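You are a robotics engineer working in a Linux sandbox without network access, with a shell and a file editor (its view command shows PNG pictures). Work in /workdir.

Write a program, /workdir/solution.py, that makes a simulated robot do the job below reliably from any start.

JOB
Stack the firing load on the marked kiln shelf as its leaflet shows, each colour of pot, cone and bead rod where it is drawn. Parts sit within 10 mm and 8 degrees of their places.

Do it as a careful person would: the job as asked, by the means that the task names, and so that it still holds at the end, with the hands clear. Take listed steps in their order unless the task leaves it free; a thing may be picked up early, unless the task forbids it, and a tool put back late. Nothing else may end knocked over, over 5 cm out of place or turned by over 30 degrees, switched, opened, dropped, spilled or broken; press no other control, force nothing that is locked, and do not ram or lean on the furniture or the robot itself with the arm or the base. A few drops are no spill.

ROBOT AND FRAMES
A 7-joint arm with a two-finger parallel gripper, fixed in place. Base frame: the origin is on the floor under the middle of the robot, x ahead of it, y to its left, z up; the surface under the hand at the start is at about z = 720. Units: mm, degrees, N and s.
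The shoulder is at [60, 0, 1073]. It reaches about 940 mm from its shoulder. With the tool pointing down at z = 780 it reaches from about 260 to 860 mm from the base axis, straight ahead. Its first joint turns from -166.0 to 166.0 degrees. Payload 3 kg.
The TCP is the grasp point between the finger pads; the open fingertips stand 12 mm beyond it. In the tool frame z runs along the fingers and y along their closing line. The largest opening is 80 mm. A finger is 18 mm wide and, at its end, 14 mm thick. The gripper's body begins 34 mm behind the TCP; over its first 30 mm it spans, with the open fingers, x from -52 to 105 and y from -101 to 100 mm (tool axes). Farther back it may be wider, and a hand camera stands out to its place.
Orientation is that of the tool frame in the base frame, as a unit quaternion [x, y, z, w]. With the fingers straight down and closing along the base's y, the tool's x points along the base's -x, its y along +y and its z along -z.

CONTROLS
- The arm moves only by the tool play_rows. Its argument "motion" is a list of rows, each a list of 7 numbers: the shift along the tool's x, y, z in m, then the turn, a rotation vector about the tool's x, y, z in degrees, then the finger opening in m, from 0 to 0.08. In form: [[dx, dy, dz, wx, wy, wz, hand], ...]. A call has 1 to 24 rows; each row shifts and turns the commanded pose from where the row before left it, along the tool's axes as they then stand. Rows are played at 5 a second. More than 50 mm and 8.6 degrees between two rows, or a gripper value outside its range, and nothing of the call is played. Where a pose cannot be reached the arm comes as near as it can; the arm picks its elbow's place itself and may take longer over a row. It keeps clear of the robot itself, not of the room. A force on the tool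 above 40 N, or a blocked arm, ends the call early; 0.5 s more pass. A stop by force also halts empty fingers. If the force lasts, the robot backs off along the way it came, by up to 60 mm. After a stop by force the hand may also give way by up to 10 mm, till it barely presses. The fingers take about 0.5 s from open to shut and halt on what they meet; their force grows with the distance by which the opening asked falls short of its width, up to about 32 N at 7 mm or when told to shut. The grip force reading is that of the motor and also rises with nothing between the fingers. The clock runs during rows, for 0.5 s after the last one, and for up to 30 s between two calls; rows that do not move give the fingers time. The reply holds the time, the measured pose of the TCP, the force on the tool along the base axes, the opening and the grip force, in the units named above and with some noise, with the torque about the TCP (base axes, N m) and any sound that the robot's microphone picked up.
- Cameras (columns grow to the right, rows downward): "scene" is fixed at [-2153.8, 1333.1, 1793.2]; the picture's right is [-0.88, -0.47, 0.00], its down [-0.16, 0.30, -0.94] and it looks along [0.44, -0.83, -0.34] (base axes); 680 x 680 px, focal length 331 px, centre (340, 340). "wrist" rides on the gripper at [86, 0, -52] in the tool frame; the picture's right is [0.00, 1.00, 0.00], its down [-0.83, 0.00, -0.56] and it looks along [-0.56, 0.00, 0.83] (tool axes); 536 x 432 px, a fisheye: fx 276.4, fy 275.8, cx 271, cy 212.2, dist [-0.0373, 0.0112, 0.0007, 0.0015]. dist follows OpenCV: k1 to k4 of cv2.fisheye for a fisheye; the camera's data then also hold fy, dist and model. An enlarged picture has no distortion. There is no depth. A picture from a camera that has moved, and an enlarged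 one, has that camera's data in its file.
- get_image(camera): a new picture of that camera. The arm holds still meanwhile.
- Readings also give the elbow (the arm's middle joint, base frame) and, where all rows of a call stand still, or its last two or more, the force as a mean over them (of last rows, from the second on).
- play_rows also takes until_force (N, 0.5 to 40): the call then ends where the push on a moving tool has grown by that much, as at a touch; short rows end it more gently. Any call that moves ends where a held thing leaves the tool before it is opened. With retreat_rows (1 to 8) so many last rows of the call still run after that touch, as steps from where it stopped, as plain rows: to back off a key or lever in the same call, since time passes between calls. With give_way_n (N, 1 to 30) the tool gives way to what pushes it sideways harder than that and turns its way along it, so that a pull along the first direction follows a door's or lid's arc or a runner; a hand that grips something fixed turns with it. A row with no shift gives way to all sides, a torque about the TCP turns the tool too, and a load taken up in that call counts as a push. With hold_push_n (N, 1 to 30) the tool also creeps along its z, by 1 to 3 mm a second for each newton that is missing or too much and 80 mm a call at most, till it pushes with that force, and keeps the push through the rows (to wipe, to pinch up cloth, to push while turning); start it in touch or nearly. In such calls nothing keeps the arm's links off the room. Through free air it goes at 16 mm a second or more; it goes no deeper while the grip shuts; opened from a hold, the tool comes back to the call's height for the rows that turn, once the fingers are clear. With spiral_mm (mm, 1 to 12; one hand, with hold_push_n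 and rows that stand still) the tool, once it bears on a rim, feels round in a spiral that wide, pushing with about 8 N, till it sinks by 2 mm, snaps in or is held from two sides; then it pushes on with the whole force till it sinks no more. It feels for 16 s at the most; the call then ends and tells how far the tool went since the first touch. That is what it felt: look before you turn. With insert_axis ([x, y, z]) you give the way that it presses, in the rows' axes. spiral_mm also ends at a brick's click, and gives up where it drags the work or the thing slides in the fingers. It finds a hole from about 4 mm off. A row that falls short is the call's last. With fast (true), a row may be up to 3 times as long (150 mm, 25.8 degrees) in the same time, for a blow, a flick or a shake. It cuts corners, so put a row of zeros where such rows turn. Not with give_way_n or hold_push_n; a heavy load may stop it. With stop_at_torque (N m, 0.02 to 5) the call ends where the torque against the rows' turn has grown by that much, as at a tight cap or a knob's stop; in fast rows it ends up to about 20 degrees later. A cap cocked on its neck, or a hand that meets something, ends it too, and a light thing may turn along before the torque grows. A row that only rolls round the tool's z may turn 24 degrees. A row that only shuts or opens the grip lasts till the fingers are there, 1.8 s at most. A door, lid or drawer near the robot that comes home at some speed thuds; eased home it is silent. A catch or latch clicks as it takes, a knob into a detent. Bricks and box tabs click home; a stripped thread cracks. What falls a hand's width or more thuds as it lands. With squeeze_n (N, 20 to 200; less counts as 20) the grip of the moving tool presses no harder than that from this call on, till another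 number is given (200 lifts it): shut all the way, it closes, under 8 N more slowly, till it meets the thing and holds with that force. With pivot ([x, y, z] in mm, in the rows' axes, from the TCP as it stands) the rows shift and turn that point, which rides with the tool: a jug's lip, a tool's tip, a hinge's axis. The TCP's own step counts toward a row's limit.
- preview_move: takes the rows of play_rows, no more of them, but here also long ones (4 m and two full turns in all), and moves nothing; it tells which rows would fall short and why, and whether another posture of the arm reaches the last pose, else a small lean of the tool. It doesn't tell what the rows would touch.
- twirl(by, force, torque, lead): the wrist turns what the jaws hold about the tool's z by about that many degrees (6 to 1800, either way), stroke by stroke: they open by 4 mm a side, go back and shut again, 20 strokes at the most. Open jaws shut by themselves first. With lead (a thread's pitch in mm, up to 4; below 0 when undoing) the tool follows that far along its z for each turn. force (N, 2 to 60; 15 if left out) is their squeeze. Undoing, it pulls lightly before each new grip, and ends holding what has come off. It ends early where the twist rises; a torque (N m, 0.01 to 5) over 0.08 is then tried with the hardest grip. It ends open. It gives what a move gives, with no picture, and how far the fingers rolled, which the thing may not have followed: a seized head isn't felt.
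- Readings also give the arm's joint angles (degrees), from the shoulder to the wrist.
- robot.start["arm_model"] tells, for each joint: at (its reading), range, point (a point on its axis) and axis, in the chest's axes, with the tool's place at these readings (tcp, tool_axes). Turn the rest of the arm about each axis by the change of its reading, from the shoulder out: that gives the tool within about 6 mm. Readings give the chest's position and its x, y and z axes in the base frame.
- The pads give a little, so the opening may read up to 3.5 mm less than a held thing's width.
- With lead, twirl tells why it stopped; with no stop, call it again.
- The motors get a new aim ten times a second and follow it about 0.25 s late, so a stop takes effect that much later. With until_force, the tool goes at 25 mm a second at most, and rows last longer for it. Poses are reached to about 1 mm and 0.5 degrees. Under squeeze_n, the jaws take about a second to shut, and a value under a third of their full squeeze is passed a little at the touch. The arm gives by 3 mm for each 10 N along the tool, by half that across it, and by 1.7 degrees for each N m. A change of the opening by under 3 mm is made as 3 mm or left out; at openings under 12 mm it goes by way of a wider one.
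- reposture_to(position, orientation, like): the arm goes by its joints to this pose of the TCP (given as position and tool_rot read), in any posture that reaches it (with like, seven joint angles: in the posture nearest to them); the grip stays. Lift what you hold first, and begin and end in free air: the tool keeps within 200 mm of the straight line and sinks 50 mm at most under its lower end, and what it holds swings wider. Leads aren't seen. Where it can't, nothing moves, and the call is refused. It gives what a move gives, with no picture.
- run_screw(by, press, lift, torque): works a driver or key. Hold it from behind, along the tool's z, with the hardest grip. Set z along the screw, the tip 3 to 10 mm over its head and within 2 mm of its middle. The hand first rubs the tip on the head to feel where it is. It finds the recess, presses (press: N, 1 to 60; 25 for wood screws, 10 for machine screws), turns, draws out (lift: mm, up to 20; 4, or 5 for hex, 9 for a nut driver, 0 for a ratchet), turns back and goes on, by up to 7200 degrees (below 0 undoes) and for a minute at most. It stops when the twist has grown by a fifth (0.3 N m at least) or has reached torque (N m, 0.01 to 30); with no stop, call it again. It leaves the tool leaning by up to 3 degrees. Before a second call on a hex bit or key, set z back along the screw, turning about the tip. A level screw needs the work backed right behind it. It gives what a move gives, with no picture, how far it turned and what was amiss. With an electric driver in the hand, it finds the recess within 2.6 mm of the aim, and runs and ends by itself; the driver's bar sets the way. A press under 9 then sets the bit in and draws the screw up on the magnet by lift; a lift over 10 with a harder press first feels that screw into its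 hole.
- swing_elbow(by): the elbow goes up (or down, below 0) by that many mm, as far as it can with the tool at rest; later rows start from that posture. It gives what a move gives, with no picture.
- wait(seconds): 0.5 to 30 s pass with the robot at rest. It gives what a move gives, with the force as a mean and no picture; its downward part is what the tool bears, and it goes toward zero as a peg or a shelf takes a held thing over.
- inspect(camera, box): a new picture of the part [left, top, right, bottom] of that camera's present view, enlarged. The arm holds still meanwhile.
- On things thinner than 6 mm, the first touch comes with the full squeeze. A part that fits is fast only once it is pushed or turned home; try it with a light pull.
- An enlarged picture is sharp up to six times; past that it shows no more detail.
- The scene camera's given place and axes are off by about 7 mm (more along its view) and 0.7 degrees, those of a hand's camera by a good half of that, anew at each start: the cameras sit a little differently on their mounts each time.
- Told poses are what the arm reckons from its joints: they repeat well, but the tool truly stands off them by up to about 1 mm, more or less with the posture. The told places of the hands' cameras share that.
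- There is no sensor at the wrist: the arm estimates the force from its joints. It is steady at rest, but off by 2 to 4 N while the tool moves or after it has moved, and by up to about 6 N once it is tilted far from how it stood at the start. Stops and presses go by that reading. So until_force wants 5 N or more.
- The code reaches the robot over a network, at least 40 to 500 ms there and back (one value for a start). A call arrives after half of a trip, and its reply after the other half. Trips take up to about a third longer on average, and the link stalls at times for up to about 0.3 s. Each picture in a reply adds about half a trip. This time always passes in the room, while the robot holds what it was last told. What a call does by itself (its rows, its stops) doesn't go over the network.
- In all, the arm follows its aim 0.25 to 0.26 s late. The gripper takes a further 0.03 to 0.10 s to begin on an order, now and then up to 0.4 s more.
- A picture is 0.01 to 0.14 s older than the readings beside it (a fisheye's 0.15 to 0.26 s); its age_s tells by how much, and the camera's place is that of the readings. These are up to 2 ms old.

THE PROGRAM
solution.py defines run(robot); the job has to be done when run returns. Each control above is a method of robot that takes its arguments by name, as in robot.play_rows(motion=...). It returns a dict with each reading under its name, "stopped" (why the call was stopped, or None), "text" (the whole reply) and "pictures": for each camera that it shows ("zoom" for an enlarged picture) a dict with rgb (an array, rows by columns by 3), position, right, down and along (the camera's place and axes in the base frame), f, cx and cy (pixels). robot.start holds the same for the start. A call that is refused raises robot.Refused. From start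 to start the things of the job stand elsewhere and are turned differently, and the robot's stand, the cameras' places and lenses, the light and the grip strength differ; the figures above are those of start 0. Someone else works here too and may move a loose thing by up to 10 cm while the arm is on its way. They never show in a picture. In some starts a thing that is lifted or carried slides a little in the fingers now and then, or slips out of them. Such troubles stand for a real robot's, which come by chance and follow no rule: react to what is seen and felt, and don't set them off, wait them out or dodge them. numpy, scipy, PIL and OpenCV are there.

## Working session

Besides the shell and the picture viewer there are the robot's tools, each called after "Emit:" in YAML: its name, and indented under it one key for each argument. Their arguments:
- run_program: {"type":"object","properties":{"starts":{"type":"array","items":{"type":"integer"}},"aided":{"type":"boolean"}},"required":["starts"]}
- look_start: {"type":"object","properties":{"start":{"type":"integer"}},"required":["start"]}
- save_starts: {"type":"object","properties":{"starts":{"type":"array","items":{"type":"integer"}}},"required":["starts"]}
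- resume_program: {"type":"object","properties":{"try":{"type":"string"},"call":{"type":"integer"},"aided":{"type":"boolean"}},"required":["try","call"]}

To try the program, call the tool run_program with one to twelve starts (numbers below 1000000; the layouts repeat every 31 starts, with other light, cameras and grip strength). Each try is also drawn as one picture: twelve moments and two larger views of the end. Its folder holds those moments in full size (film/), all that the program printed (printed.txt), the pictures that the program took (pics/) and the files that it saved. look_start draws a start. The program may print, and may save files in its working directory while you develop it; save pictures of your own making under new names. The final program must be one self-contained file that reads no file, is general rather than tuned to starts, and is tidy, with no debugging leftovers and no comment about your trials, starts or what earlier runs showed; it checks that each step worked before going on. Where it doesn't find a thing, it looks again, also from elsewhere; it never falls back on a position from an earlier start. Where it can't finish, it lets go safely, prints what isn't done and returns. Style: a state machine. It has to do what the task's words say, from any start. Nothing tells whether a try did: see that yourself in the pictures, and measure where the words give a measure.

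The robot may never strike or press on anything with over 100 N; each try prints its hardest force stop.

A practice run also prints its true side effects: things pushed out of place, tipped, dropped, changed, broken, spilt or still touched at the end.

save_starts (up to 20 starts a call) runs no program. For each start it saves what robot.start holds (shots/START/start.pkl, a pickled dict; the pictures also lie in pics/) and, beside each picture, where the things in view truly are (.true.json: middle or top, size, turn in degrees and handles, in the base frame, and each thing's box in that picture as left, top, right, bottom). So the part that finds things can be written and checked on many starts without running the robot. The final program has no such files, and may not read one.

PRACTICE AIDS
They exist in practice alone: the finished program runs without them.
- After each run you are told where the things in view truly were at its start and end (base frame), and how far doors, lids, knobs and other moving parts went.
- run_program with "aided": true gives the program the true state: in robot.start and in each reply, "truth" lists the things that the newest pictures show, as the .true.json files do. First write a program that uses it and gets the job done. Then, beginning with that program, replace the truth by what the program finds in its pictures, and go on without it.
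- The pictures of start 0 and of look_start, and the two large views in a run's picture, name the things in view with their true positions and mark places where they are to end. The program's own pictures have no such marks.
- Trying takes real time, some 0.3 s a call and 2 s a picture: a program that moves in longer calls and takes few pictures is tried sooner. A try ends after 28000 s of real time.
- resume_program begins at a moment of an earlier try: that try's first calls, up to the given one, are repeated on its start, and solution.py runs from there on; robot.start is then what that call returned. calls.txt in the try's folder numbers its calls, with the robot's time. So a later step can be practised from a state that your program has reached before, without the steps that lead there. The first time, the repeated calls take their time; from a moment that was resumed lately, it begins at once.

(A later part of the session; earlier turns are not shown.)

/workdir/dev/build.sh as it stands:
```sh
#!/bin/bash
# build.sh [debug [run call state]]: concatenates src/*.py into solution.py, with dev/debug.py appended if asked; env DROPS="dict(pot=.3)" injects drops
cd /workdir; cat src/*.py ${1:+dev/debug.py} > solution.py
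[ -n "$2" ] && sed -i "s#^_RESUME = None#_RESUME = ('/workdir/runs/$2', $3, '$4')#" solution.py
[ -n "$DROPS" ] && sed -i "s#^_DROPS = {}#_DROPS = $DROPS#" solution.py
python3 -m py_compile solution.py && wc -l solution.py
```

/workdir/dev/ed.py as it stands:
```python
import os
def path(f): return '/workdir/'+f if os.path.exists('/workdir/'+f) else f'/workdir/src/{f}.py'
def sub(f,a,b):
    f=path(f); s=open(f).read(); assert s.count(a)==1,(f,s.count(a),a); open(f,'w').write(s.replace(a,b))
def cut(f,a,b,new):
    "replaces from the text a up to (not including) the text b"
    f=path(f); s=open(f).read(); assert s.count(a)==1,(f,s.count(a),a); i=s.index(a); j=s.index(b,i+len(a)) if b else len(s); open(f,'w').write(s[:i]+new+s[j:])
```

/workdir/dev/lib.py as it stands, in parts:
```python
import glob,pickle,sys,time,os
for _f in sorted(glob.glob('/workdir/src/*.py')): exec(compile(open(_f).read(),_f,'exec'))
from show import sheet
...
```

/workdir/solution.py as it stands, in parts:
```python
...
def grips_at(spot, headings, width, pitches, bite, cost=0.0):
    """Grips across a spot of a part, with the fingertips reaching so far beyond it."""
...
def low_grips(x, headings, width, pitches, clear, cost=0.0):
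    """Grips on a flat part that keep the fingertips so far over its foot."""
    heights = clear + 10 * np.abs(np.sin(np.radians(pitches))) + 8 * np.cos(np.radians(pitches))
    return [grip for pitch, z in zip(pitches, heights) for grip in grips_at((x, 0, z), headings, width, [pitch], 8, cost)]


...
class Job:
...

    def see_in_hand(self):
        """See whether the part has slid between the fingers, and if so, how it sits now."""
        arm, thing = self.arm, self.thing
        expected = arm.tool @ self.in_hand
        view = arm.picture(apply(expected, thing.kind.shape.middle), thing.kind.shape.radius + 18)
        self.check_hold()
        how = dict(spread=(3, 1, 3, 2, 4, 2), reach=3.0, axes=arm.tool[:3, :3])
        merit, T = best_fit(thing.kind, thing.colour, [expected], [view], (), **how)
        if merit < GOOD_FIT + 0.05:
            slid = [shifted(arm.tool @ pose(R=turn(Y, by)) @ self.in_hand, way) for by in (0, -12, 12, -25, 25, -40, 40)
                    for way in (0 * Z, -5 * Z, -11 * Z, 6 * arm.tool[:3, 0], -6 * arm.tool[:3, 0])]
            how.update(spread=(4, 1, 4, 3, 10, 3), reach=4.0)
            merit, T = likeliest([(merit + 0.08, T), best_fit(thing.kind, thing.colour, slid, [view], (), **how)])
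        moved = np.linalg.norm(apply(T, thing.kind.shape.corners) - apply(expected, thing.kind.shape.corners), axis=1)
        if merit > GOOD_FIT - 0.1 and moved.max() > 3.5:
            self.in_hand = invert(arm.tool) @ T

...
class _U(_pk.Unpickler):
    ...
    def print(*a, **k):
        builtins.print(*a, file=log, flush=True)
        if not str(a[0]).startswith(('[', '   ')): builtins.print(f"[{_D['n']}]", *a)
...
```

```bash
cd /workdir && sed -n 331,600p src/70_job.py
```

```text
        arm, thing = self.arm, self.thing
        expected = arm.tool @ self.in_hand
        view = arm.picture(apply(expected, thing.kind.shape.middle), thing.kind.shape.radius + 18)
        self.check_hold()
        how = dict(spread=(3, 1, 3, 2, 4, 2), reach=3.0, axes=arm.tool[:3, :3])
        merit, T = best_fit(thing.kind, thing.colour, [expected], [view], (), **how)
        if merit < GOOD_FIT + 0.05:
            slid = [shifted(arm.tool @ pose(R=turn(Y, by)) @ self.in_hand, way) for by in (0, -12, 12, -25, 25, -40, 40)
                    for way in (0 * Z, -5 * Z, -11 * Z, 6 * arm.tool[:3, 0], -6 * arm.tool[:3, 0])]
            how.update(spread=(4, 1, 4, 3, 10, 3), reach=4.0)
            merit, T = likeliest([(merit + 0.08, T), best_fit(thing.kind, thing.colour, slid, [view], (), **how)])
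        moved = np.linalg.norm(apply(T, thing.kind.shape.corners) - apply(expected, thing.kind.shape.corners), axis=1)
        if merit > GOOD_FIT - 0.1 and moved.max() > 3.5:
            self.in_hand = invert(arm.tool) @ T

    def set_down(self):
        """Lower the part till it is felt to stand at the height where it should."""
        arm, thing = self.arm, self.thing
        for _ in range(4):
            self.see_in_hand()
            tool = self.move.goal @ invert(self.in_hand)
            planned = self.move.goal @ self.move.grip.tool
            if distance(tool, planned) > 6 or angle(tool[:3, 2], planned[:3, 2]) > 8:
                return self.replan
            if thing.kind.shape is CONE and not self.parking:
                self.aim_cone()
                tool = arm.tool.copy()
                tool[2, 3] = (self.move.goal @ invert(self.in_hand))[2, 3]
            else:
                arm.go(shifted(tool, 20 * Z), 10)
                if not arm.move(shifted(tool, 6 * Z), 4, until_force=7):
                    arm.go(shifted(tool, 5 * Z), 2)
            arm.move(shifted(tool, -6 * Z), 1.2, until_force=5)
            self.check_hold()
            if arm.tool[2, 3] < tool[2, 3] + 3:
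                return self.release
            arm.go(shifted(tool, 30 * Z), 5)
        raise Trouble(f"the {thing.title} does not go down to its place")

    def aim_cone(self):
        """Bring the cone's foot just over its hole, by views that show both."""
        arm, cone, holder = self.arm, self.thing, self.filling(self.slot.on[0], 15, 15)
        rim_over_floor = 16 - HOLE_FLOOR
        for above in (8, 3, 3, 3, 3, 3, 3):
            hole = holder.pose @ pose((np.round(apply(invert(holder.pose), self.slot.pose[:3, 3])[0] / 32) * 32, 0, 16))
            goal = pose(hole[:3, 3] + above * Z, self.move.goal[:3, :3])
            error = difference(arm.tool @ self.in_hand, goal)
            if above == 3 and np.linalg.norm(error[:2]) < 0.55 and abs(error[2]) < 1.5:
                break
            arm.go(goal @ invert(self.in_hand), 3, until_force=7)
            view = arm.picture(apply(goal, (0, 0, 15)), 55)
            cone.pose = arm.tool @ self.in_hand
            self.refit(holder, [view], (2, 2, 0.2, 0.1, 0.1, 1), 2.0)
            if self.refit(cone, [view], (1.5, 1.5, 1.5, 2, 2, 2), 2.0):
                self.in_hand = invert(arm.tool) @ cone.pose
        self.move.goal[2, 3] = hole[2, 3] - rim_over_floor

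    def replan(self):
        """The part has slid in the fingers: find a way to set it down as it sits now."""
        thing, grip = self.thing, Grip(invert(self.in_hand), self.move.grip.width, 0)
        thing.pose = self.arm.tool @ self.in_hand
        move = None if self.parking else plan_move(self.space(), thing, [self.slot.pose], grip)
        if move is None:
            self.parking, move = True, self.parking_move(thing, grip)
        self.rounds["replanned"] += 1
        if move is None or self.rounds["replanned"] > 20:
            raise Trouble(f"the {thing.title} sits badly in the fingers")
        self.move = move
        return self.carry

    def release(self):
        arm, thing = self.arm, self.thing
        thing.pose = pose((arm.tool @ self.in_hand)[:3, 3], self.move.goal[:3, :3])
        thing.pose[2, 3] = self.move.goal[2, 3]
        arm.set_fingers(self.move.release_opening)
        self.in_hand = None
        arm.go(backed(arm.tool, 20), 5)
        arm.go(arm.chain.eased(backed(arm.tool, HOVER - 20)), 15)
        return self.verify

    def verify(self):
        """See where the part has come to rest; one that is not well in its slot is taken up again."""
        arm, thing = self.arm, self.thing
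        arm.set_fingers(80)
        view = arm.picture(thing.middle, thing.kind.shape.radius + 18)
        if not self.refit(thing, [view], (3, 3, 0.5, 0.4, 0.4, 4)):
            self.remeasure(thing)
        return self.choose

    # ------------------------------------------------------------------ the plain shelf

    def edge_grip(self, shelf, hinge, lifted, pitch, opening, sunk=0.0):
        """The tool at the shelf's left edge, with the lower pad under it, and the opening.

        The shelf is lifted by an angle about a hinge (point, axis), and the fingers point down by pitch."""
        point, axis = hinge
        lift = pose(point, turn(axis, lifted)) @ pose(-point) @ shelf
        R = lift[:3, :3] @ np.array([-Y, -Z, X]).T @ turn(X, lifted - pitch)
        under_pad = apply(lift, (-73, -10, 0))
        return pose(under_pad - max(opening, 9) / 2 * R[:, 1] + 5.5 * R[:, 2] - sunk * Z, R), opening

    def post_hinge(self):
        """The line through the outer top corners of the back and the right post."""
        posts = [self.filling(slot, 15, 15) or slot for slot in self.slots if slot.kind.shape is POST]
        back, right, _ = (apply(post.pose, POST.middle) + self.bench.frame[:3, :3] @ (12, 12, 35) for post in posts)
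        return right, unit(back - right)

    def plan_shelf(self):
        """Plan how the fingers get under the plain shelf and lift its edge, and make room for that."""
        shelf, frame = self.thing, self.bench.frame
        T = min((shelf.pose @ same for same in shelf.kind.alike), key=lambda P: angle(P[:3, 0], frame[:3, 0]))
        if angle(T[:3, 2], Z) > 4 or T[2, 3] < frame[2, 3] + 20:
            print("The plain shelf lies where the fingers cannot get under it.")
            return self.finish
        shelf.pose = T = flat(*T[:3, 3], bearing(T[:3, 0]))
        if T[2, 3] > frame[2, 3] + 55:
            self.move = self.lifting(T, self.post_hinge())[::-1]
        else:
            rails = next((P for shape, P in self.bench.fixed if shape is RAILS), T)
            hinge = apply(rails, (46.5, 0, 0)), rails[:3, 1]
            self.move = [self.edge_grip(T, hinge, 0, 30, 80, 4)]
            self.move += [self.edge_grip(T, hinge, by, 30 - by, 80) for by in np.arange(0, 10.1)]
            self.move += [self.edge_grip(T, hinge, by, 20, 148 - 6.8 * by) for by in np.arange(10.5, 20.1, 0.5)]
        way = self.move + self.lifting(self.slot.pose, self.post_hinge())
        way = way[::4] + [(shifted(tool, -45 * T[:3, 0]), opening) for tool, opening in (way[0], way[-1])]
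        others = [t for t in self.bench.things if t is not shelf]
        blocking = [t for t in others if min(solid.gap(apply(invert(tool) @ t.pose, t.kind.shape.skin)).min()
                                             for tool, opening in way for solid in hand_solids(round(opening))) < 8]
        return self.locate if self.way_cleared(blocking) else self.lift_shelf

    def lifting(self, shelf, hinge):
        """The way from holding the shelf tilted on two posts to having it lie on all three, let go."""
        path = [self.edge_grip(shelf, hinge, 17 * (1 - k), 17 + 8 * k, 12 + 60 * k) for k in np.linspace(0, 1, 18)]
        return path + [self.edge_grip(shelf, hinge, 0, 25, 72, 4)]

    def lift_shelf(self):
        arm, shelf, (tool, opening) = self.arm, self.thing, self.move[0]
        outside = shifted(tool, -45 * shelf.pose[:3, 0])
        if not self.travel(shifted(outside, 130 * Z)):
            raise Trouble("there is no clear way to the plain shelf")
        arm.set_fingers(opening)
        arm.go(outside, 15)
        view = arm.picture(apply(shelf.pose, (-60, 0, 5)), 200)
        if fit(SHELF, shelf.pose, [view], self.bench.screens([shelf]), (2, 2, 1, 0.5, 0.5, 1))[1] < 0.4:
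            raise Trouble("the plain shelf has moved")
        arm.go(tool, 5, until_force=10)
        if stopped := arm.follow(self.move):
            raise Trouble(f"the arm stopped: {stopped}")
        arm.set_fingers(0)
        if abs(arm.opening - 8.5) > 3.5:
            raise Trouble("the fingers did not close on the plain shelf")
        self.in_hand = invert(self.edge_grip(np.eye(4), (0 * Z, Y), 0, 0, 9)[0])
        arm.go(shifted(arm.tool, 30 * Z), 6)
        return self.lay_shelf

    def shelf_slide(self):
        """Where the fingers have come to be on the shelf, against where they were meant to be."""
        arm = self.arm
        view = arm.picture(apply(arm.tool @ self.in_hand, (-80, 0, 4)), 200)
        self.check_hold()
        support, seen = 0.0, None
        for starts in ([(0, 4, 0)], itertools.product((-9, -4, 0, 4), (-2, 4, 10), (-8, -4, 0, 4, 8))):
            for x, z, by in starts if support < 0.8 else ():
                start = arm.tool @ pose((x, 0, z), turn(Y, by)) @ self.in_hand
                T, share = fit(SHELF_CLOSE_UP, start, [view], (), (3, 1, 4, 1, 3, 1), 5.0, arm.tool[:3, :3])
                support, seen = likeliest([(support, seen), (share, T)])
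        slide = invert(seen) @ arm.tool @ self.in_hand
        x, y, yaw = *slide[:2, 3], bearing(slide[:3, 0])
        unusual = support > 0.6 and (abs(x + SHELF_SAG[0]) > 4 or abs(y) > 8 or abs(yaw) > 2.5)
        return flat(x, y, 0, yaw) if unusual else pose(-SHELF_SAG)

    def lay_shelf(self):
        """Set the shelf's far side on two posts, then let its near edge down on the opening finger."""
        arm, shelf, hinge = self.arm, self.thing, self.post_hinge()
        over = shifted(self.lifting(self.slot.pose, hinge)[0][0], 45 * Z)
        arm.go(shifted(arm.tool, Z * (over[2, 3] - arm.tool[2, 3])), 10)
        arm.go(over, 12)
        arm.go(shifted(over, -25 * Z), 8)
        path = self.lifting(self.slot.pose @ pose(-SHELF_CREEP) @ self.shelf_slide(), hinge)
        arm.go(shifted(path[0][0], 6 * Z), 4)
        arm.go(shifted(path[0][0], 5 * Z), 4)
        arm.go(path[0][0], 1.5)
        self.check_hold()
        shelf.pose, self.in_hand = self.slot.pose, None
        if stopped := arm.follow(path):
            raise Trouble(f"the arm stopped: {stopped}")
        arm.go(shifted(arm.tool, -45 * shelf.pose[:3, 0]), 8)
        arm.go(shifted(arm.tool, 110 * Z), 20)
        arm.set_fingers(80)
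        if not self.refit(shelf, self.look_round(shelf), (8, 8, 1, 0.6, 0.6, 5), 10.0):
            raise Trouble("the plain shelf is not where it was laid")
        return self.choose

    # ------------------------------------------------------------------ checking and ending

    def inspect_load(self):
        """Measure every part of the tier that is in sight."""
        upper = any(slot.kind.shape is SHELF and self.filling(slot, 15, 15) for slot in self.slots)
        frame = self.bench.frame
        target, ahead = apply(frame, (0, 0, 95 if upper else 25)), bearing(frame[:3, 1])
        self.arm.set_fingers(80)
        views = [self.look(target, [(ahead + side, lean, 260, 28) for side in sides for lean in (28, 18)], 135)
                 for sides in ((-65, -40), (0, 15), (65, 40))]
        for slot in self.slots:
            thing = self.filling(slot)
            if thing and (slot.step >= 5) == upper and slot.kind.shape not in (STILT, SHELF):
                if not self.refit(thing, [view for view in views if view], (3, 3, 1.5, 2, 2, 3), 4.0):
                    self.remeasure(thing)
        self.checked.add("upper" if upper else "lower")
        return self.choose

    def recover(self):
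        """Get the hand free and clear, then look at the bench anew."""
        if not self.slots:
            return self.find_shelf
        self.let_go()
        return self.survey

    def let_go(self):
        """Set down whatever is in the fingers and draw the hand back."""
        arm, thing = self.arm, self.thing
        if self.in_hand is not None:
            arm.follow([(arm.tool, 0)] * 3)
            held, self.bench.things = arm.opening > 2.5, [t for t in self.bench.things if t is not thing]
            if held and thing.kind.shape is not SHELF:
                thing.pose = arm.tool @ self.in_hand
                move = self.parking_move(thing, Grip(invert(self.in_hand), arm.opening, 0))
                with contextlib.suppress(Trouble):
                    if move:
                        self.travel(shifted(move.goal @ invert(self.in_hand), 40 * Z))
            if held:
                arm.move(shifted(arm.tool, -250 * Z), 3, until_force=6)
            self.in_hand = None
        if arm.width == 0:
            arm.set_fingers(min(arm.opening + 14, 80))
        arm.move(backed(arm.tool, 45), 8)
        arm.move(shifted(arm.tool, 40 * Z), 15)

    def finish(self):
        if self.slots:
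            self.let_go()
        self.arm.go(shifted(self.arm.tool, Z * max(0, 1020 - self.arm.tool[2, 3])))
        return None

    def report(self):
        undone = [slot.title for slot in self.slots if not self.filling(slot, 10, 8)]
        if not self.slots:
            print("Not done: the marked shelf or its leaflet was not found, so nothing was moved.")
        else:
            print(f"Not done: {', '.join(undone)}." if undone else "The load is stacked as the leaflet shows.")


def run(robot):
    Job(robot).run()
```

```bash
cd /workdir && cat runs/018_start133/printed.txt | head -30; echo ----; cat runs/018_start136/printed.txt | head -30; echo; grep -n "" runs/018_start133/log.txt | sed -n '/\[19[0-9]\]/,/\[27[0-9]\]/p' | cut -c1-220 | head -90
```

```text
[217] set_down: the blue pot does not go down to its place
[260] carry: the arm stopped: stopped in row 2: the held thing left the tool; the commanded pose is now the measured one
[745] The load is stacked as the leaflet shows.
[745] calls 745 pics 145 real 1182 clock 1308.5
----
[405] pick: the arm stopped: it fell short of a pose
[642] The load is stacked as the leaflet shows.
[642] calls 642 pics 129 real 889 clock 896.8
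```

```bash
cd /workdir && grep -n "" runs/018_start136/log.txt | sed -n '/\[39[0-9]\]/,/\[43[0-9]\]/p' | cut -c1-260 | head -50; sed -n 398,408p runs/018_start136/calls.txt | cut -c1-300; cat dev/debug.py | head -120
```

```text
398 562.2 s wait
399 562.3 s inspect
400 565.4 s reposture_to
401 566.4 s wait
402 566.5 s inspect
403 568.1 s play_rows
404 570.2 s play_rows
405 571.8 s play_rows
406 573.6 s play_rows
407 575.0 s play_rows
408 576.3 s play_rows


# ---- development only
import time as _time, traceback as _tb, pickle as _pk, io as _io, os as _os
np.set_printoptions(precision=1, suppress=True, linewidth=200)
_RESUME = None
_D = dict(truth=[], job=None, n=0, pics=0, t0=_time.time(), fits=[], states={})
_SHARED = {**{k: v for k, v in globals().items() if isinstance(v, (Shape, Page))}, **{'kind ' + k: v for k, v in KINDS.items()}}
_IDS = {id(v): k for k, v in _SHARED.items()}
_CLS = {k: v for k, v in globals().items() if isinstance(v, type) and k in 'Bench Thing Slot Move Grip Calibration Chain View'.split()}
class _P(_pk.Pickler):
    def persistent_id(self, o): return _IDS.get(id(o)) or (('class ' + o.__name__) if isinstance(o, type) and _CLS.get(o.__name__) is o else None)
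    def reducer_override(self, o):
        return (object.__new__, (type(o),), o.__dict__) if type(o) in _CLS.values() else NotImplemented
class _U(_pk.Unpickler):
    def persistent_load(self, k): return _CLS[k[6:]] if k.startswith('class ') else _SHARED[k]
def _dumps(o): f = _io.BytesIO(); _P(f).dump(o); return f.getvalue()
def _loads(b): return _U(_io.BytesIO(b)).load()
_call0 = Arm._call
def _call(self, control, **a):
    _D['n'] += 1
    s = _call0(self, control, **a)
    if control in ('inspect', 'get_image'): _D['truth'] = self.reading.get('truth') or []; _D['pics'] += 1
    if s: print('     stop', _D['n'], s[:16] if 'as much as' in s else s[:90], 'z', self.reading['position'][2], 'F', self.reading['ft_force'])
    if self.reading.get('text') and any(w in self.reading['text'].lower() for w in ('thud', 'click', 'crack', 'heard')): print('     sound', _D['n'], self.reading['text'][-200:])
    return s
Arm._call = _call
_bf0 = best_fit
def best_fit(kind, colour, starts, views, others, **how):
    m, T = _bf0(kind, colour, starts, views, others, **how)
    if views and views[0].dist is None:
        mid = apply(T, kind.shape.middle); ts = [t for t in _D['truth'] if t['name'].endswith(kind.name) and 'marked' not in t['name']]
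        e, t = '', None
        if ts:
            t = min(ts, key=lambda t: np.linalg.norm(mid - t['centre'])); e = f"err {mid - t['centre']} true {t['tilt']} {t['yaw']}"
        L = invert(_D['job'].bench.frame) @ T
        print(f"     #{_D['n']} {kind.name} {len(starts)}s{len(views)}v m{m:.2f} {L[:3,3]} t{angle(T[:3,2],Z):.1f} y{bearing(L[:3,0]):.1f} {e}")
        _D['fits'].append(_dumps(dict(n=_D['n'], kind=kind, colour=colour, merit=m, T=T, starts=starts, others=list(others), how=how, truth=t, views=[(v.told, v.tool, v.opening) for v in views])))
    return m, T
def _wrap(name):
    f = getattr(Job, name)
    @functools.wraps(f)
    def g(self):
        _D['job'] = self; a = self.arm
        if name in ('choose', 'plan', 'plan_shelf', 'lift_shelf', 'lay_shelf', 'set_down', 'carry', 'recover', 'pick'):
            _D['states'][_D['n'], name] = _dumps(({k: v for k, v in self.__dict__.items() if k != 'arm'}, a.calibration, a.width, {k: v for k, v in a.reading.items() if k not in ('pictures', 'truth', 'text')}))
        if name not in ('choose', 'carry', 'release', 'plan', 'make_room', 'verify'):
            print(f"[{_D['n']} {a.reading['clock']:.0f}s] {name}", (('PARK ' + self.thing.kind.name if self.parking else self.slot.title)) if name == 'locate' else '')
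        r = f(self)
        if name in ('plan', 'replan') and isinstance(self.move, Move) and r in (self.pick, self.carry):
            m = self.move; p, q = self.thing.pose @ m.grip.tool, m.goal @ m.grip.tool
            print(f"     cost {m.cost:.1f} tilts {angle(p[:3,2],-Z):.0f} {angle(q[:3,2],-Z):.0f} roll {a.chain.roll(p):.0f} {a.chain.roll(q):.0f} open {m.pick_opening} {m.release_opening} park {self.parking}")
        if name == 'pick': print('     held', a.opening)
        if name == 'set_down' and r == self.release: print('     down dz %.1f' % ((a.tool @ self.in_hand)[2,3] - self.move.goal[2,3]), 'slid', difference(invert(self.move.grip.tool), self.in_hand), 'o', a.opening)
        if name == 'survey': print('     found', len(self.bench.things), ' '.join(f"{t.kind.name}{apply(invert(self.bench.frame), t.middle).round().astype(int).tolist()}t{angle(t.pose[:3,2],Z):.0f}".replace(' ','') for t in self.bench.things if not any(self.filling(s) is t for s in self.slots)) if self.rounds['survey'] > 1 else '')
        if name == 'recover':
            _D['troubles'] = _D.get('troubles', 0) + 1
            if _D['troubles'] > _MOST: return self.finish
        return r
    setattr(Job, name, g)
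_MOST = 6
_DROPS = {}
_carry0 = Job.carry
def _carry(self):
    "fault injection: lets a part fall"
    a = self.arm; rng = _D.setdefault('rng', np.random.default_rng(int(abs(a.calibration.mounting[0, 3]) * 1e6)))
    done = _D.setdefault('dropped', [])
    if self.thing.kind.name not in done and rng.random() < _DROPS.get(self.thing.kind.name, 0):
        done.append(self.thing.kind.name); share = rng.choice([0, 0, .3, .6, 1])
        if share:
            T = between(a.tool, shifted(self.move.goal @ invert(self.in_hand), 40 * Z), share)
            any(self.travel(a.chain.eased(shifted(T, dz * Z))) for dz in ((0,) if share == 1 else (40, 80, 120)))
        L = invert(self.bench.frame) @ a.tool @ self.in_hand
        print('DROP', self.thing.title, share, L[:3, 3]); a.set_fingers(min(80, a.opening + 9)); a.set_fingers(0); _D['troubles'] = _D.get('troubles', 0) - 2
    return _carry0(self)
_carry.__name__ = 'carry'; Job.carry = _carry
_ss0 = Job.shelf_slide
def _ss(self):
    T = _ss0(self); print('     shelf slide', T[:3, 3], round(bearing(T[:3, 0]), 1)); return T
Job.shelf_slide = _ss
for _n, _f in list(vars(Job).items()):
    if callable(_f) and _f.__code__.co_argcount == 1 and _n in 'find_shelf calibrate_camera read_leaflet survey choose make_room locate plan pick carry set_down replan release verify plan_shelf lift_shelf lay_shelf inspect_load recover finish drag'.split(): _wrap(_n)
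def run(robot):
    import builtins
    log = open('log.txt', 'w')
    global print
    def print(*a, **k):
        builtins.print(*a, file=log, flush=True)
        if not str(a[0]).startswith(('[', '   ')): builtins.print(f"[{_D['n']}]", *a)
    if _RESUME:
        d = _pk.load(open(_RESUME[0] + '/dbg.pkl', 'rb')); now = dict(robot.start)
        class _R:
            start = d['start']; Refused = robot.Refused
            def __getattr__(s, k): return getattr(robot, k)
        job = Job(_R()); fields, job.arm.calibration, job.arm.width, reading = _loads(d['states'][_RESUME[1:]])
        job.__dict__.update(fields); job.arm.reading.update(reading); job.arm.reading.update(now); _D['n'] = _RESUME[1]
        job.find_shelf = lambda: setattr(job, 'find_shelf', functools.partial(Job.find_shelf, job)) or getattr(job, _RESUME[2])
        start = d['start']
    else: job = Job(robot); start = {k: v for k, v in robot.start.items() if k != 'truth'}; start['pictures'] = {'wrist': start['pictures']['wrist']}
    try: job.run()
    except Exception: print(_tb.format_exc())
    _pk.dump(dict(fits=_D['fits'], states=_D['states'], start=start, mounting=job.arm.calibration.mounting, white=job.arm.calibration.white, frame=job.bench and job.bench.frame), open('dbg.pkl', 'wb'))
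    print('calls', _D['n'], 'pics', _D['pics'], 'real', round(_time.time() - _D['t0']), 'clock', job.arm.reading['clock'])
```

```bash
cd /workdir && grep -n "^\[" runs/018_start133/log.txt | sed -n 15,50p | cut -c1-200; echo; awk '/^\[1[6-9][0-9] /,/^\[28[0-9] /' runs/018_start133/log.txt | cut -c1-230 | head -80
```

```text
46:[145 255s] pick 
49:[158 278s] set_down 
54:[170 295s] locate blue pot (left)
58:[176 306s] pick 
61:[189 331s] set_down 
71:[217 371s] recover 
73:[225 388s] survey 
75:[244 417s] locate blue pot (left)
79:[250 436s] pick 
84:[260 454s] recover 
85:[264 461s] survey 
87:[283 490s] locate blue pot (left)
91:[289 507s] pick 
94:[301 529s] set_down 
99:[313 547s] locate green pot (right)
103:[319 557s] pick 
106:[329 575s] set_down 
111:[341 592s] locate pink pot (front)
115:[347 603s] pick 
118:[359 626s] set_down 
123:[371 642s] locate tan post (back)
127:[377 652s] pick 
130:[389 674s] set_down 
135:[401 692s] locate tan post (right)
139:[407 702s] pick 
142:[419 726s] set_down 
147:[431 743s] locate tan post (left)
151:[437 754s] pick 
154:[449 776s] set_down 
159:[461 792s] inspect_load 
166:[470 807s] locate white shelf (on the posts)
169:[476 820s] plan_shelf 
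170:[476 820s] lift_shelf 
171:[485 849s] lay_shelf 
174:[505 888s] locate tan rack (back)
178:[511 900s] pick 

[170 295s] locate blue pot (left)
     #176 pot 5s2v m0.83 [404.5 -17.2  -9.9] t22.4 y-2.8 err [-0.8  0.8 -0.1] true 23 5.0
     #176 pot 1s2v m0.83 [404.5 -17.2  -9.9] t22.4 y-2.8 err [-0.8  0.8 -0.1] true 23 5.0
     cost 4.0 tilts 8 15 roll 76 -5 open 63.5 57.5 park False
[176 306s] pick 
     #179 pot 1s1v m0.83 [404.2 -16.7  -9.8] t22.3 y-3.1 err [-0.7  1.4 -0. ] true 23 5.0
     held 43.7
[189 331s] set_down 
     #191 pot 1s1v m0.69 [-52.8  29.4  52.9] t1.9 y120.2 err [-1.5 -1.2  1. ] true 2 126.0
     stop 195 stopped in row 3 z 780.7 F [-0.3, 0.9, 1.2]
     #198 pot 1s1v m0.69 [-53.4  29.   43. ] t2.6 y120.2 err [-1.3 -0.9  1.2] true 2 126.0
     stop 202 stopped in row 3 z 780.9 F [-1.0, 0.6, 0.2]
     #205 pot 1s1v m0.69 [-53.7  28.8  42.9] t2.2 y119.7 err [-1.5 -0.9  1. ] true 2 126.0
     stop 209 stopped in row 4 z 780.8 F [-0.2, 0.4, 0.7]
     #212 pot 1s1v m0.67 [-52.7  28.5  42.9] t2.1 y119.9 err [-1.  -1.8  2.1] true 2 126.0
     stop 216 stopped in row 3 z 780.8 F [-0.3, 1.0, 1.7]
set_down: the blue pot does not go down to its place
[217 371s] recover 
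     stop 222 stopped in row 1 z 757.3 F [-1.2, 1.5, 0.7]
[225 388s] survey 
     found 17 shelf[-255,15,36]t1 rack[178,-191,12]t0 holder[54,-182,-1]t1 pot[375,3,11]t2 pot[235,-57,11]t3 pot[320,80,12]t2 post[-452,-98,17]t1 post[-336,-130,28]t2 post[-256,-174,27]t1 cone[-175,-121,21]t0 cone[-135,-155,21]t1 
[244 417s] locate blue pot (left)
     #250 pot 2s2v m0.87 [374.8   3.5  -8.1] t0.2 y-0.5 err [-1.4  0.6  0.1] true 0 110.0
     #250 pot 1s2v m0.87 [374.8   3.5  -8.1] t0.2 y-0.7 err [-1.4  0.6  0.1] true 0 110.0
     cost 0.0 tilts 0 0 roll 2 -5 open 63.5 57.5 park False
[250 436s] pick 
     #253 pot 1s1v m0.88 [374.6   3.1  -7.8] t0.3 y-0.7 err [-1.7  0.5  0.4] true 0 110.0
     held 44.5
     stop 260 stopped in row 2: the held thing left the tool; the commanded pose is now the measured one z 829.0 F [-1.7, 0.4, 0.3]
carry: the arm stopped: stopped in row 2: the held thing left the tool; the commanded pose is now the measured one
[260 454s] recover 
[264 461s] survey 
     found 17 shelf[-255,15,36]t1 rack[178,-191,13]t0 holder[54,-181,0]t1 pot[368,2,10]t2 pot[235,-57,10]t2 pot[321,80,11]t2 post[-452,-98,17]t0 post[-256,-173,28]t0 post[-336,-130,28]t0 cone[-175,-120,22]t1 cone[-134,-155,21]t1 c
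[283 490s] locate blue pot (left)
```

```bash
cd /workdir && grep -n -B14 -A14 "fell short" runs/018_start136/log.txt | cut -c1-260
```

```text
133-[370 521s] pick 
134-     #373 rack 1s1v m0.72 [ 165.4 -135.1   -8.3] t0.4 y-0.1 err [-1.1 -0.5  0.9] true 0 -90.0
135-     held 55.4
136-[381 538s] set_down 
137-     #383 rack 1s1v m0.75 [  2.3  33.  121.1] t0.3 y0.1 err [-1.  -1.3  2.3] true 1 -90.0
138-     stop 387 stopped in row 9 z 832.9 F [0.3, 0.1, 1.0]
139-     down dz 0.2 slid [0. 0. 0. 0. 0. 0.] o 55.4
140-     #393 rack 1s1v m0.76 [ 0.1 34.1 79.9] t0.3 y0.1 err [-0.9 -0.1  1.1] true 0 -90.0
141-[393 552s] locate clay holder (front)
142-     #399 holder 5s2v m0.94 [   1.4 -219.5  -12.3] t20.7 y2.1 err [-1.4 -0.5  0.4] true 21 -88.0
143-     #399 holder 1s2v m0.94 [   1.4 -219.5  -12.3] t20.7 y2.1 err [-1.4 -0.5  0.4] true 21 -88.0
144-     cost 27.5 tilts 21 0 roll -62 -55 open 50 44 park False
145-[399 562s] pick 
146-     #402 holder 1s1v m0.92 [   2.2 -219.3  -11.9] t20.9 y2.0 err [-1.2 -1.2  0.8] true 21 -88.0
147:pick: the arm stopped: it fell short of a pose
148-[405 572s] recover 
149-[407 575s] survey 
150-     found 17 holder[1,-222,-4]t20 cone[-174,-122,22]t3 cone[-135,-155,21]t0 cone[-175,-181,20]t1 rod[315,-111,12]t2 rod[315,-161,12]t1
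151-[427 599s] locate clay holder (front)
152-     #434 holder 5s2v m0.92 [   1.4 -219.3  -12.3] t20.2 y2.0 err [-1.2 -0.5  0.4] true 21 -88.0
153-     #434 holder 1s2v m0.92 [   1.4 -219.3  -12.4] t20.2 y2.1 err [-1.2 -0.4  0.3] true 21 -88.0
154-     cost 33.4 tilts 25 15 roll 118 -55 open 50 44 park False
155-[434 615s] pick 
156-     #437 holder 1s1v m0.94 [   1.3 -219.   -11.9] t20.1 y2.0 err [-0.9 -0.3  0.8] true 21 -88.0
157-     held 33.6
158-[446 636s] set_down 
159-     #448 holder 1s1v m0.90 [  0.1 -51.2 119.1] t1.0 y179.4 err [-1.4 -0.1  1.2] true 1 89.0
160-     stop 452 stopped in row 7 z 843.0 F [0.2, 1.1, 2.4]
161-     down dz 0.6 slid [0. 0. 0. 0. 0. 0.] o 33.6
```

```bash
cd /workdir && cat > /tmp/e.py <<'EOF'
import sys; sys.path.insert(0,'dev')
from ed import *
sub('70_job', '''    def see_in_hand(self):
        """See whether the part has slid between the fingers, and if so, how it sits now."""''',
'''    def see_in_hand(self, least):
        """See whether the part has slid between the fingers by so many mm, and if so, how it sits now."""''')
sub('70_job', "moved.max() > 3.5:", "moved.max() > least:")
sub('70_job', '''        for _ in range(4):
            self.see_in_hand()
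''', '''        for least in (3.5, 1.5, 1.5, 1.5):
            self.see_in_hand(least)
''')
sub('15_kinds', '''    return [grip for pitch, z in zip(pitches, heights) for grip in grips_at((x, 0, z), headings, width, [pitch], 8, cost)]''',
'''    return [grip for pitch, z in zip(pitches, heights)
            for grip in grips_at((x, 0, z), headings, width, [pitch], 8, cost)]''')
EOF
python3 /tmp/e.py
python3 - <<'EOF'
p='/workdir/src/30_shelf.py'; s=open(p).read().rstrip('\n')+'\n'; open(p,'w').write(s)
import glob
for f in sorted(glob.glob('/workdir/src/*.py')):
    s=open(f).read(); print(f, repr(s[:12]), repr(s[-12:]))
EOF
dev/build.sh; awk 'length>120{print FILENAME": "FNR": "length}' solution.py; python3 -m pyflakes solution.py 2>&1 | head; python3 -m pycodestyle --max-line-length=120 solution.py 2>&1 | head
python3 - <<'EOF'
import ast,re,collections
s=open('/workdir/solution.py').read(); t=ast.parse(s)
names=[]
for n in ast.walk(t):
    if isinstance(n,(ast.FunctionDef,ast.ClassDef)): names.append(n.name)
for n in t.body:
    if isinstance(n,ast.Assign):
        for x in ast.walk(n.targets[0]):
            if isinstance(x,ast.Name): names.append(x.id)
for n in ast.walk(t):
    if isinstance(n,ast.Attribute) and isinstance(n.ctx,ast.Store): names.append(n.attr)
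for n in sorted(set(names)):
    c=len(re.findall(r'\b'+n+r'\b',s))
    if c<2: print('unused',n)
print(re.findall(r'\n{4,}',s))
EOF
```

```text
/workdir/src/00_head.py '"""Stack a f' ' - pitch)\n\n\n'
/workdir/src/10_shapes.py '# ----------' 'ainted=3)\n\n\n'
/workdir/src/15_kinds.py '# ----------' 'e.middle)\n\n\n'
/workdir/src/20_view.py '# ----------' 'ize)], 1)\n\n\n'
/workdir/src/25_fit.py 'def unhidden' '(support)\n\n\n'
/workdir/src/30_shelf.py '# ----------' 'ht > 0.3)))\n'
/workdir/src/40_bench.py '# ----------' ' merit, T\n\n\n'
/workdir/src/45_leaflet.py '# ----------' 's, *rods]\n\n\n'
/workdir/src/50_arm.py '# ----------' '3, 3], R)\n\n\n'
/workdir/src/60_plan.py '# ----------' 'turn None\n\n\n'
/workdir/src/70_job.py '# ----------' 'obot).run()\n'
1945 solution.py
python3.13: No module named pyflakes
python3.13: No module named pycodestyle
[]
```

```bash
cd /workdir && printf '\n\n' >> src/30_shelf.py && dev/build.sh && python3 - <<'EOF'
import re
s=open('/workdir/solution.py').read()
print(re.findall(r'\n{4,}',s), re.findall(r'[^\n]\n{1,2}# -----',s), 'truth' in s, 'open(' in s)
EOF
cp solution.py dev/solution_v019.py
```

```text
1947 solution.py
[] [] False False
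```

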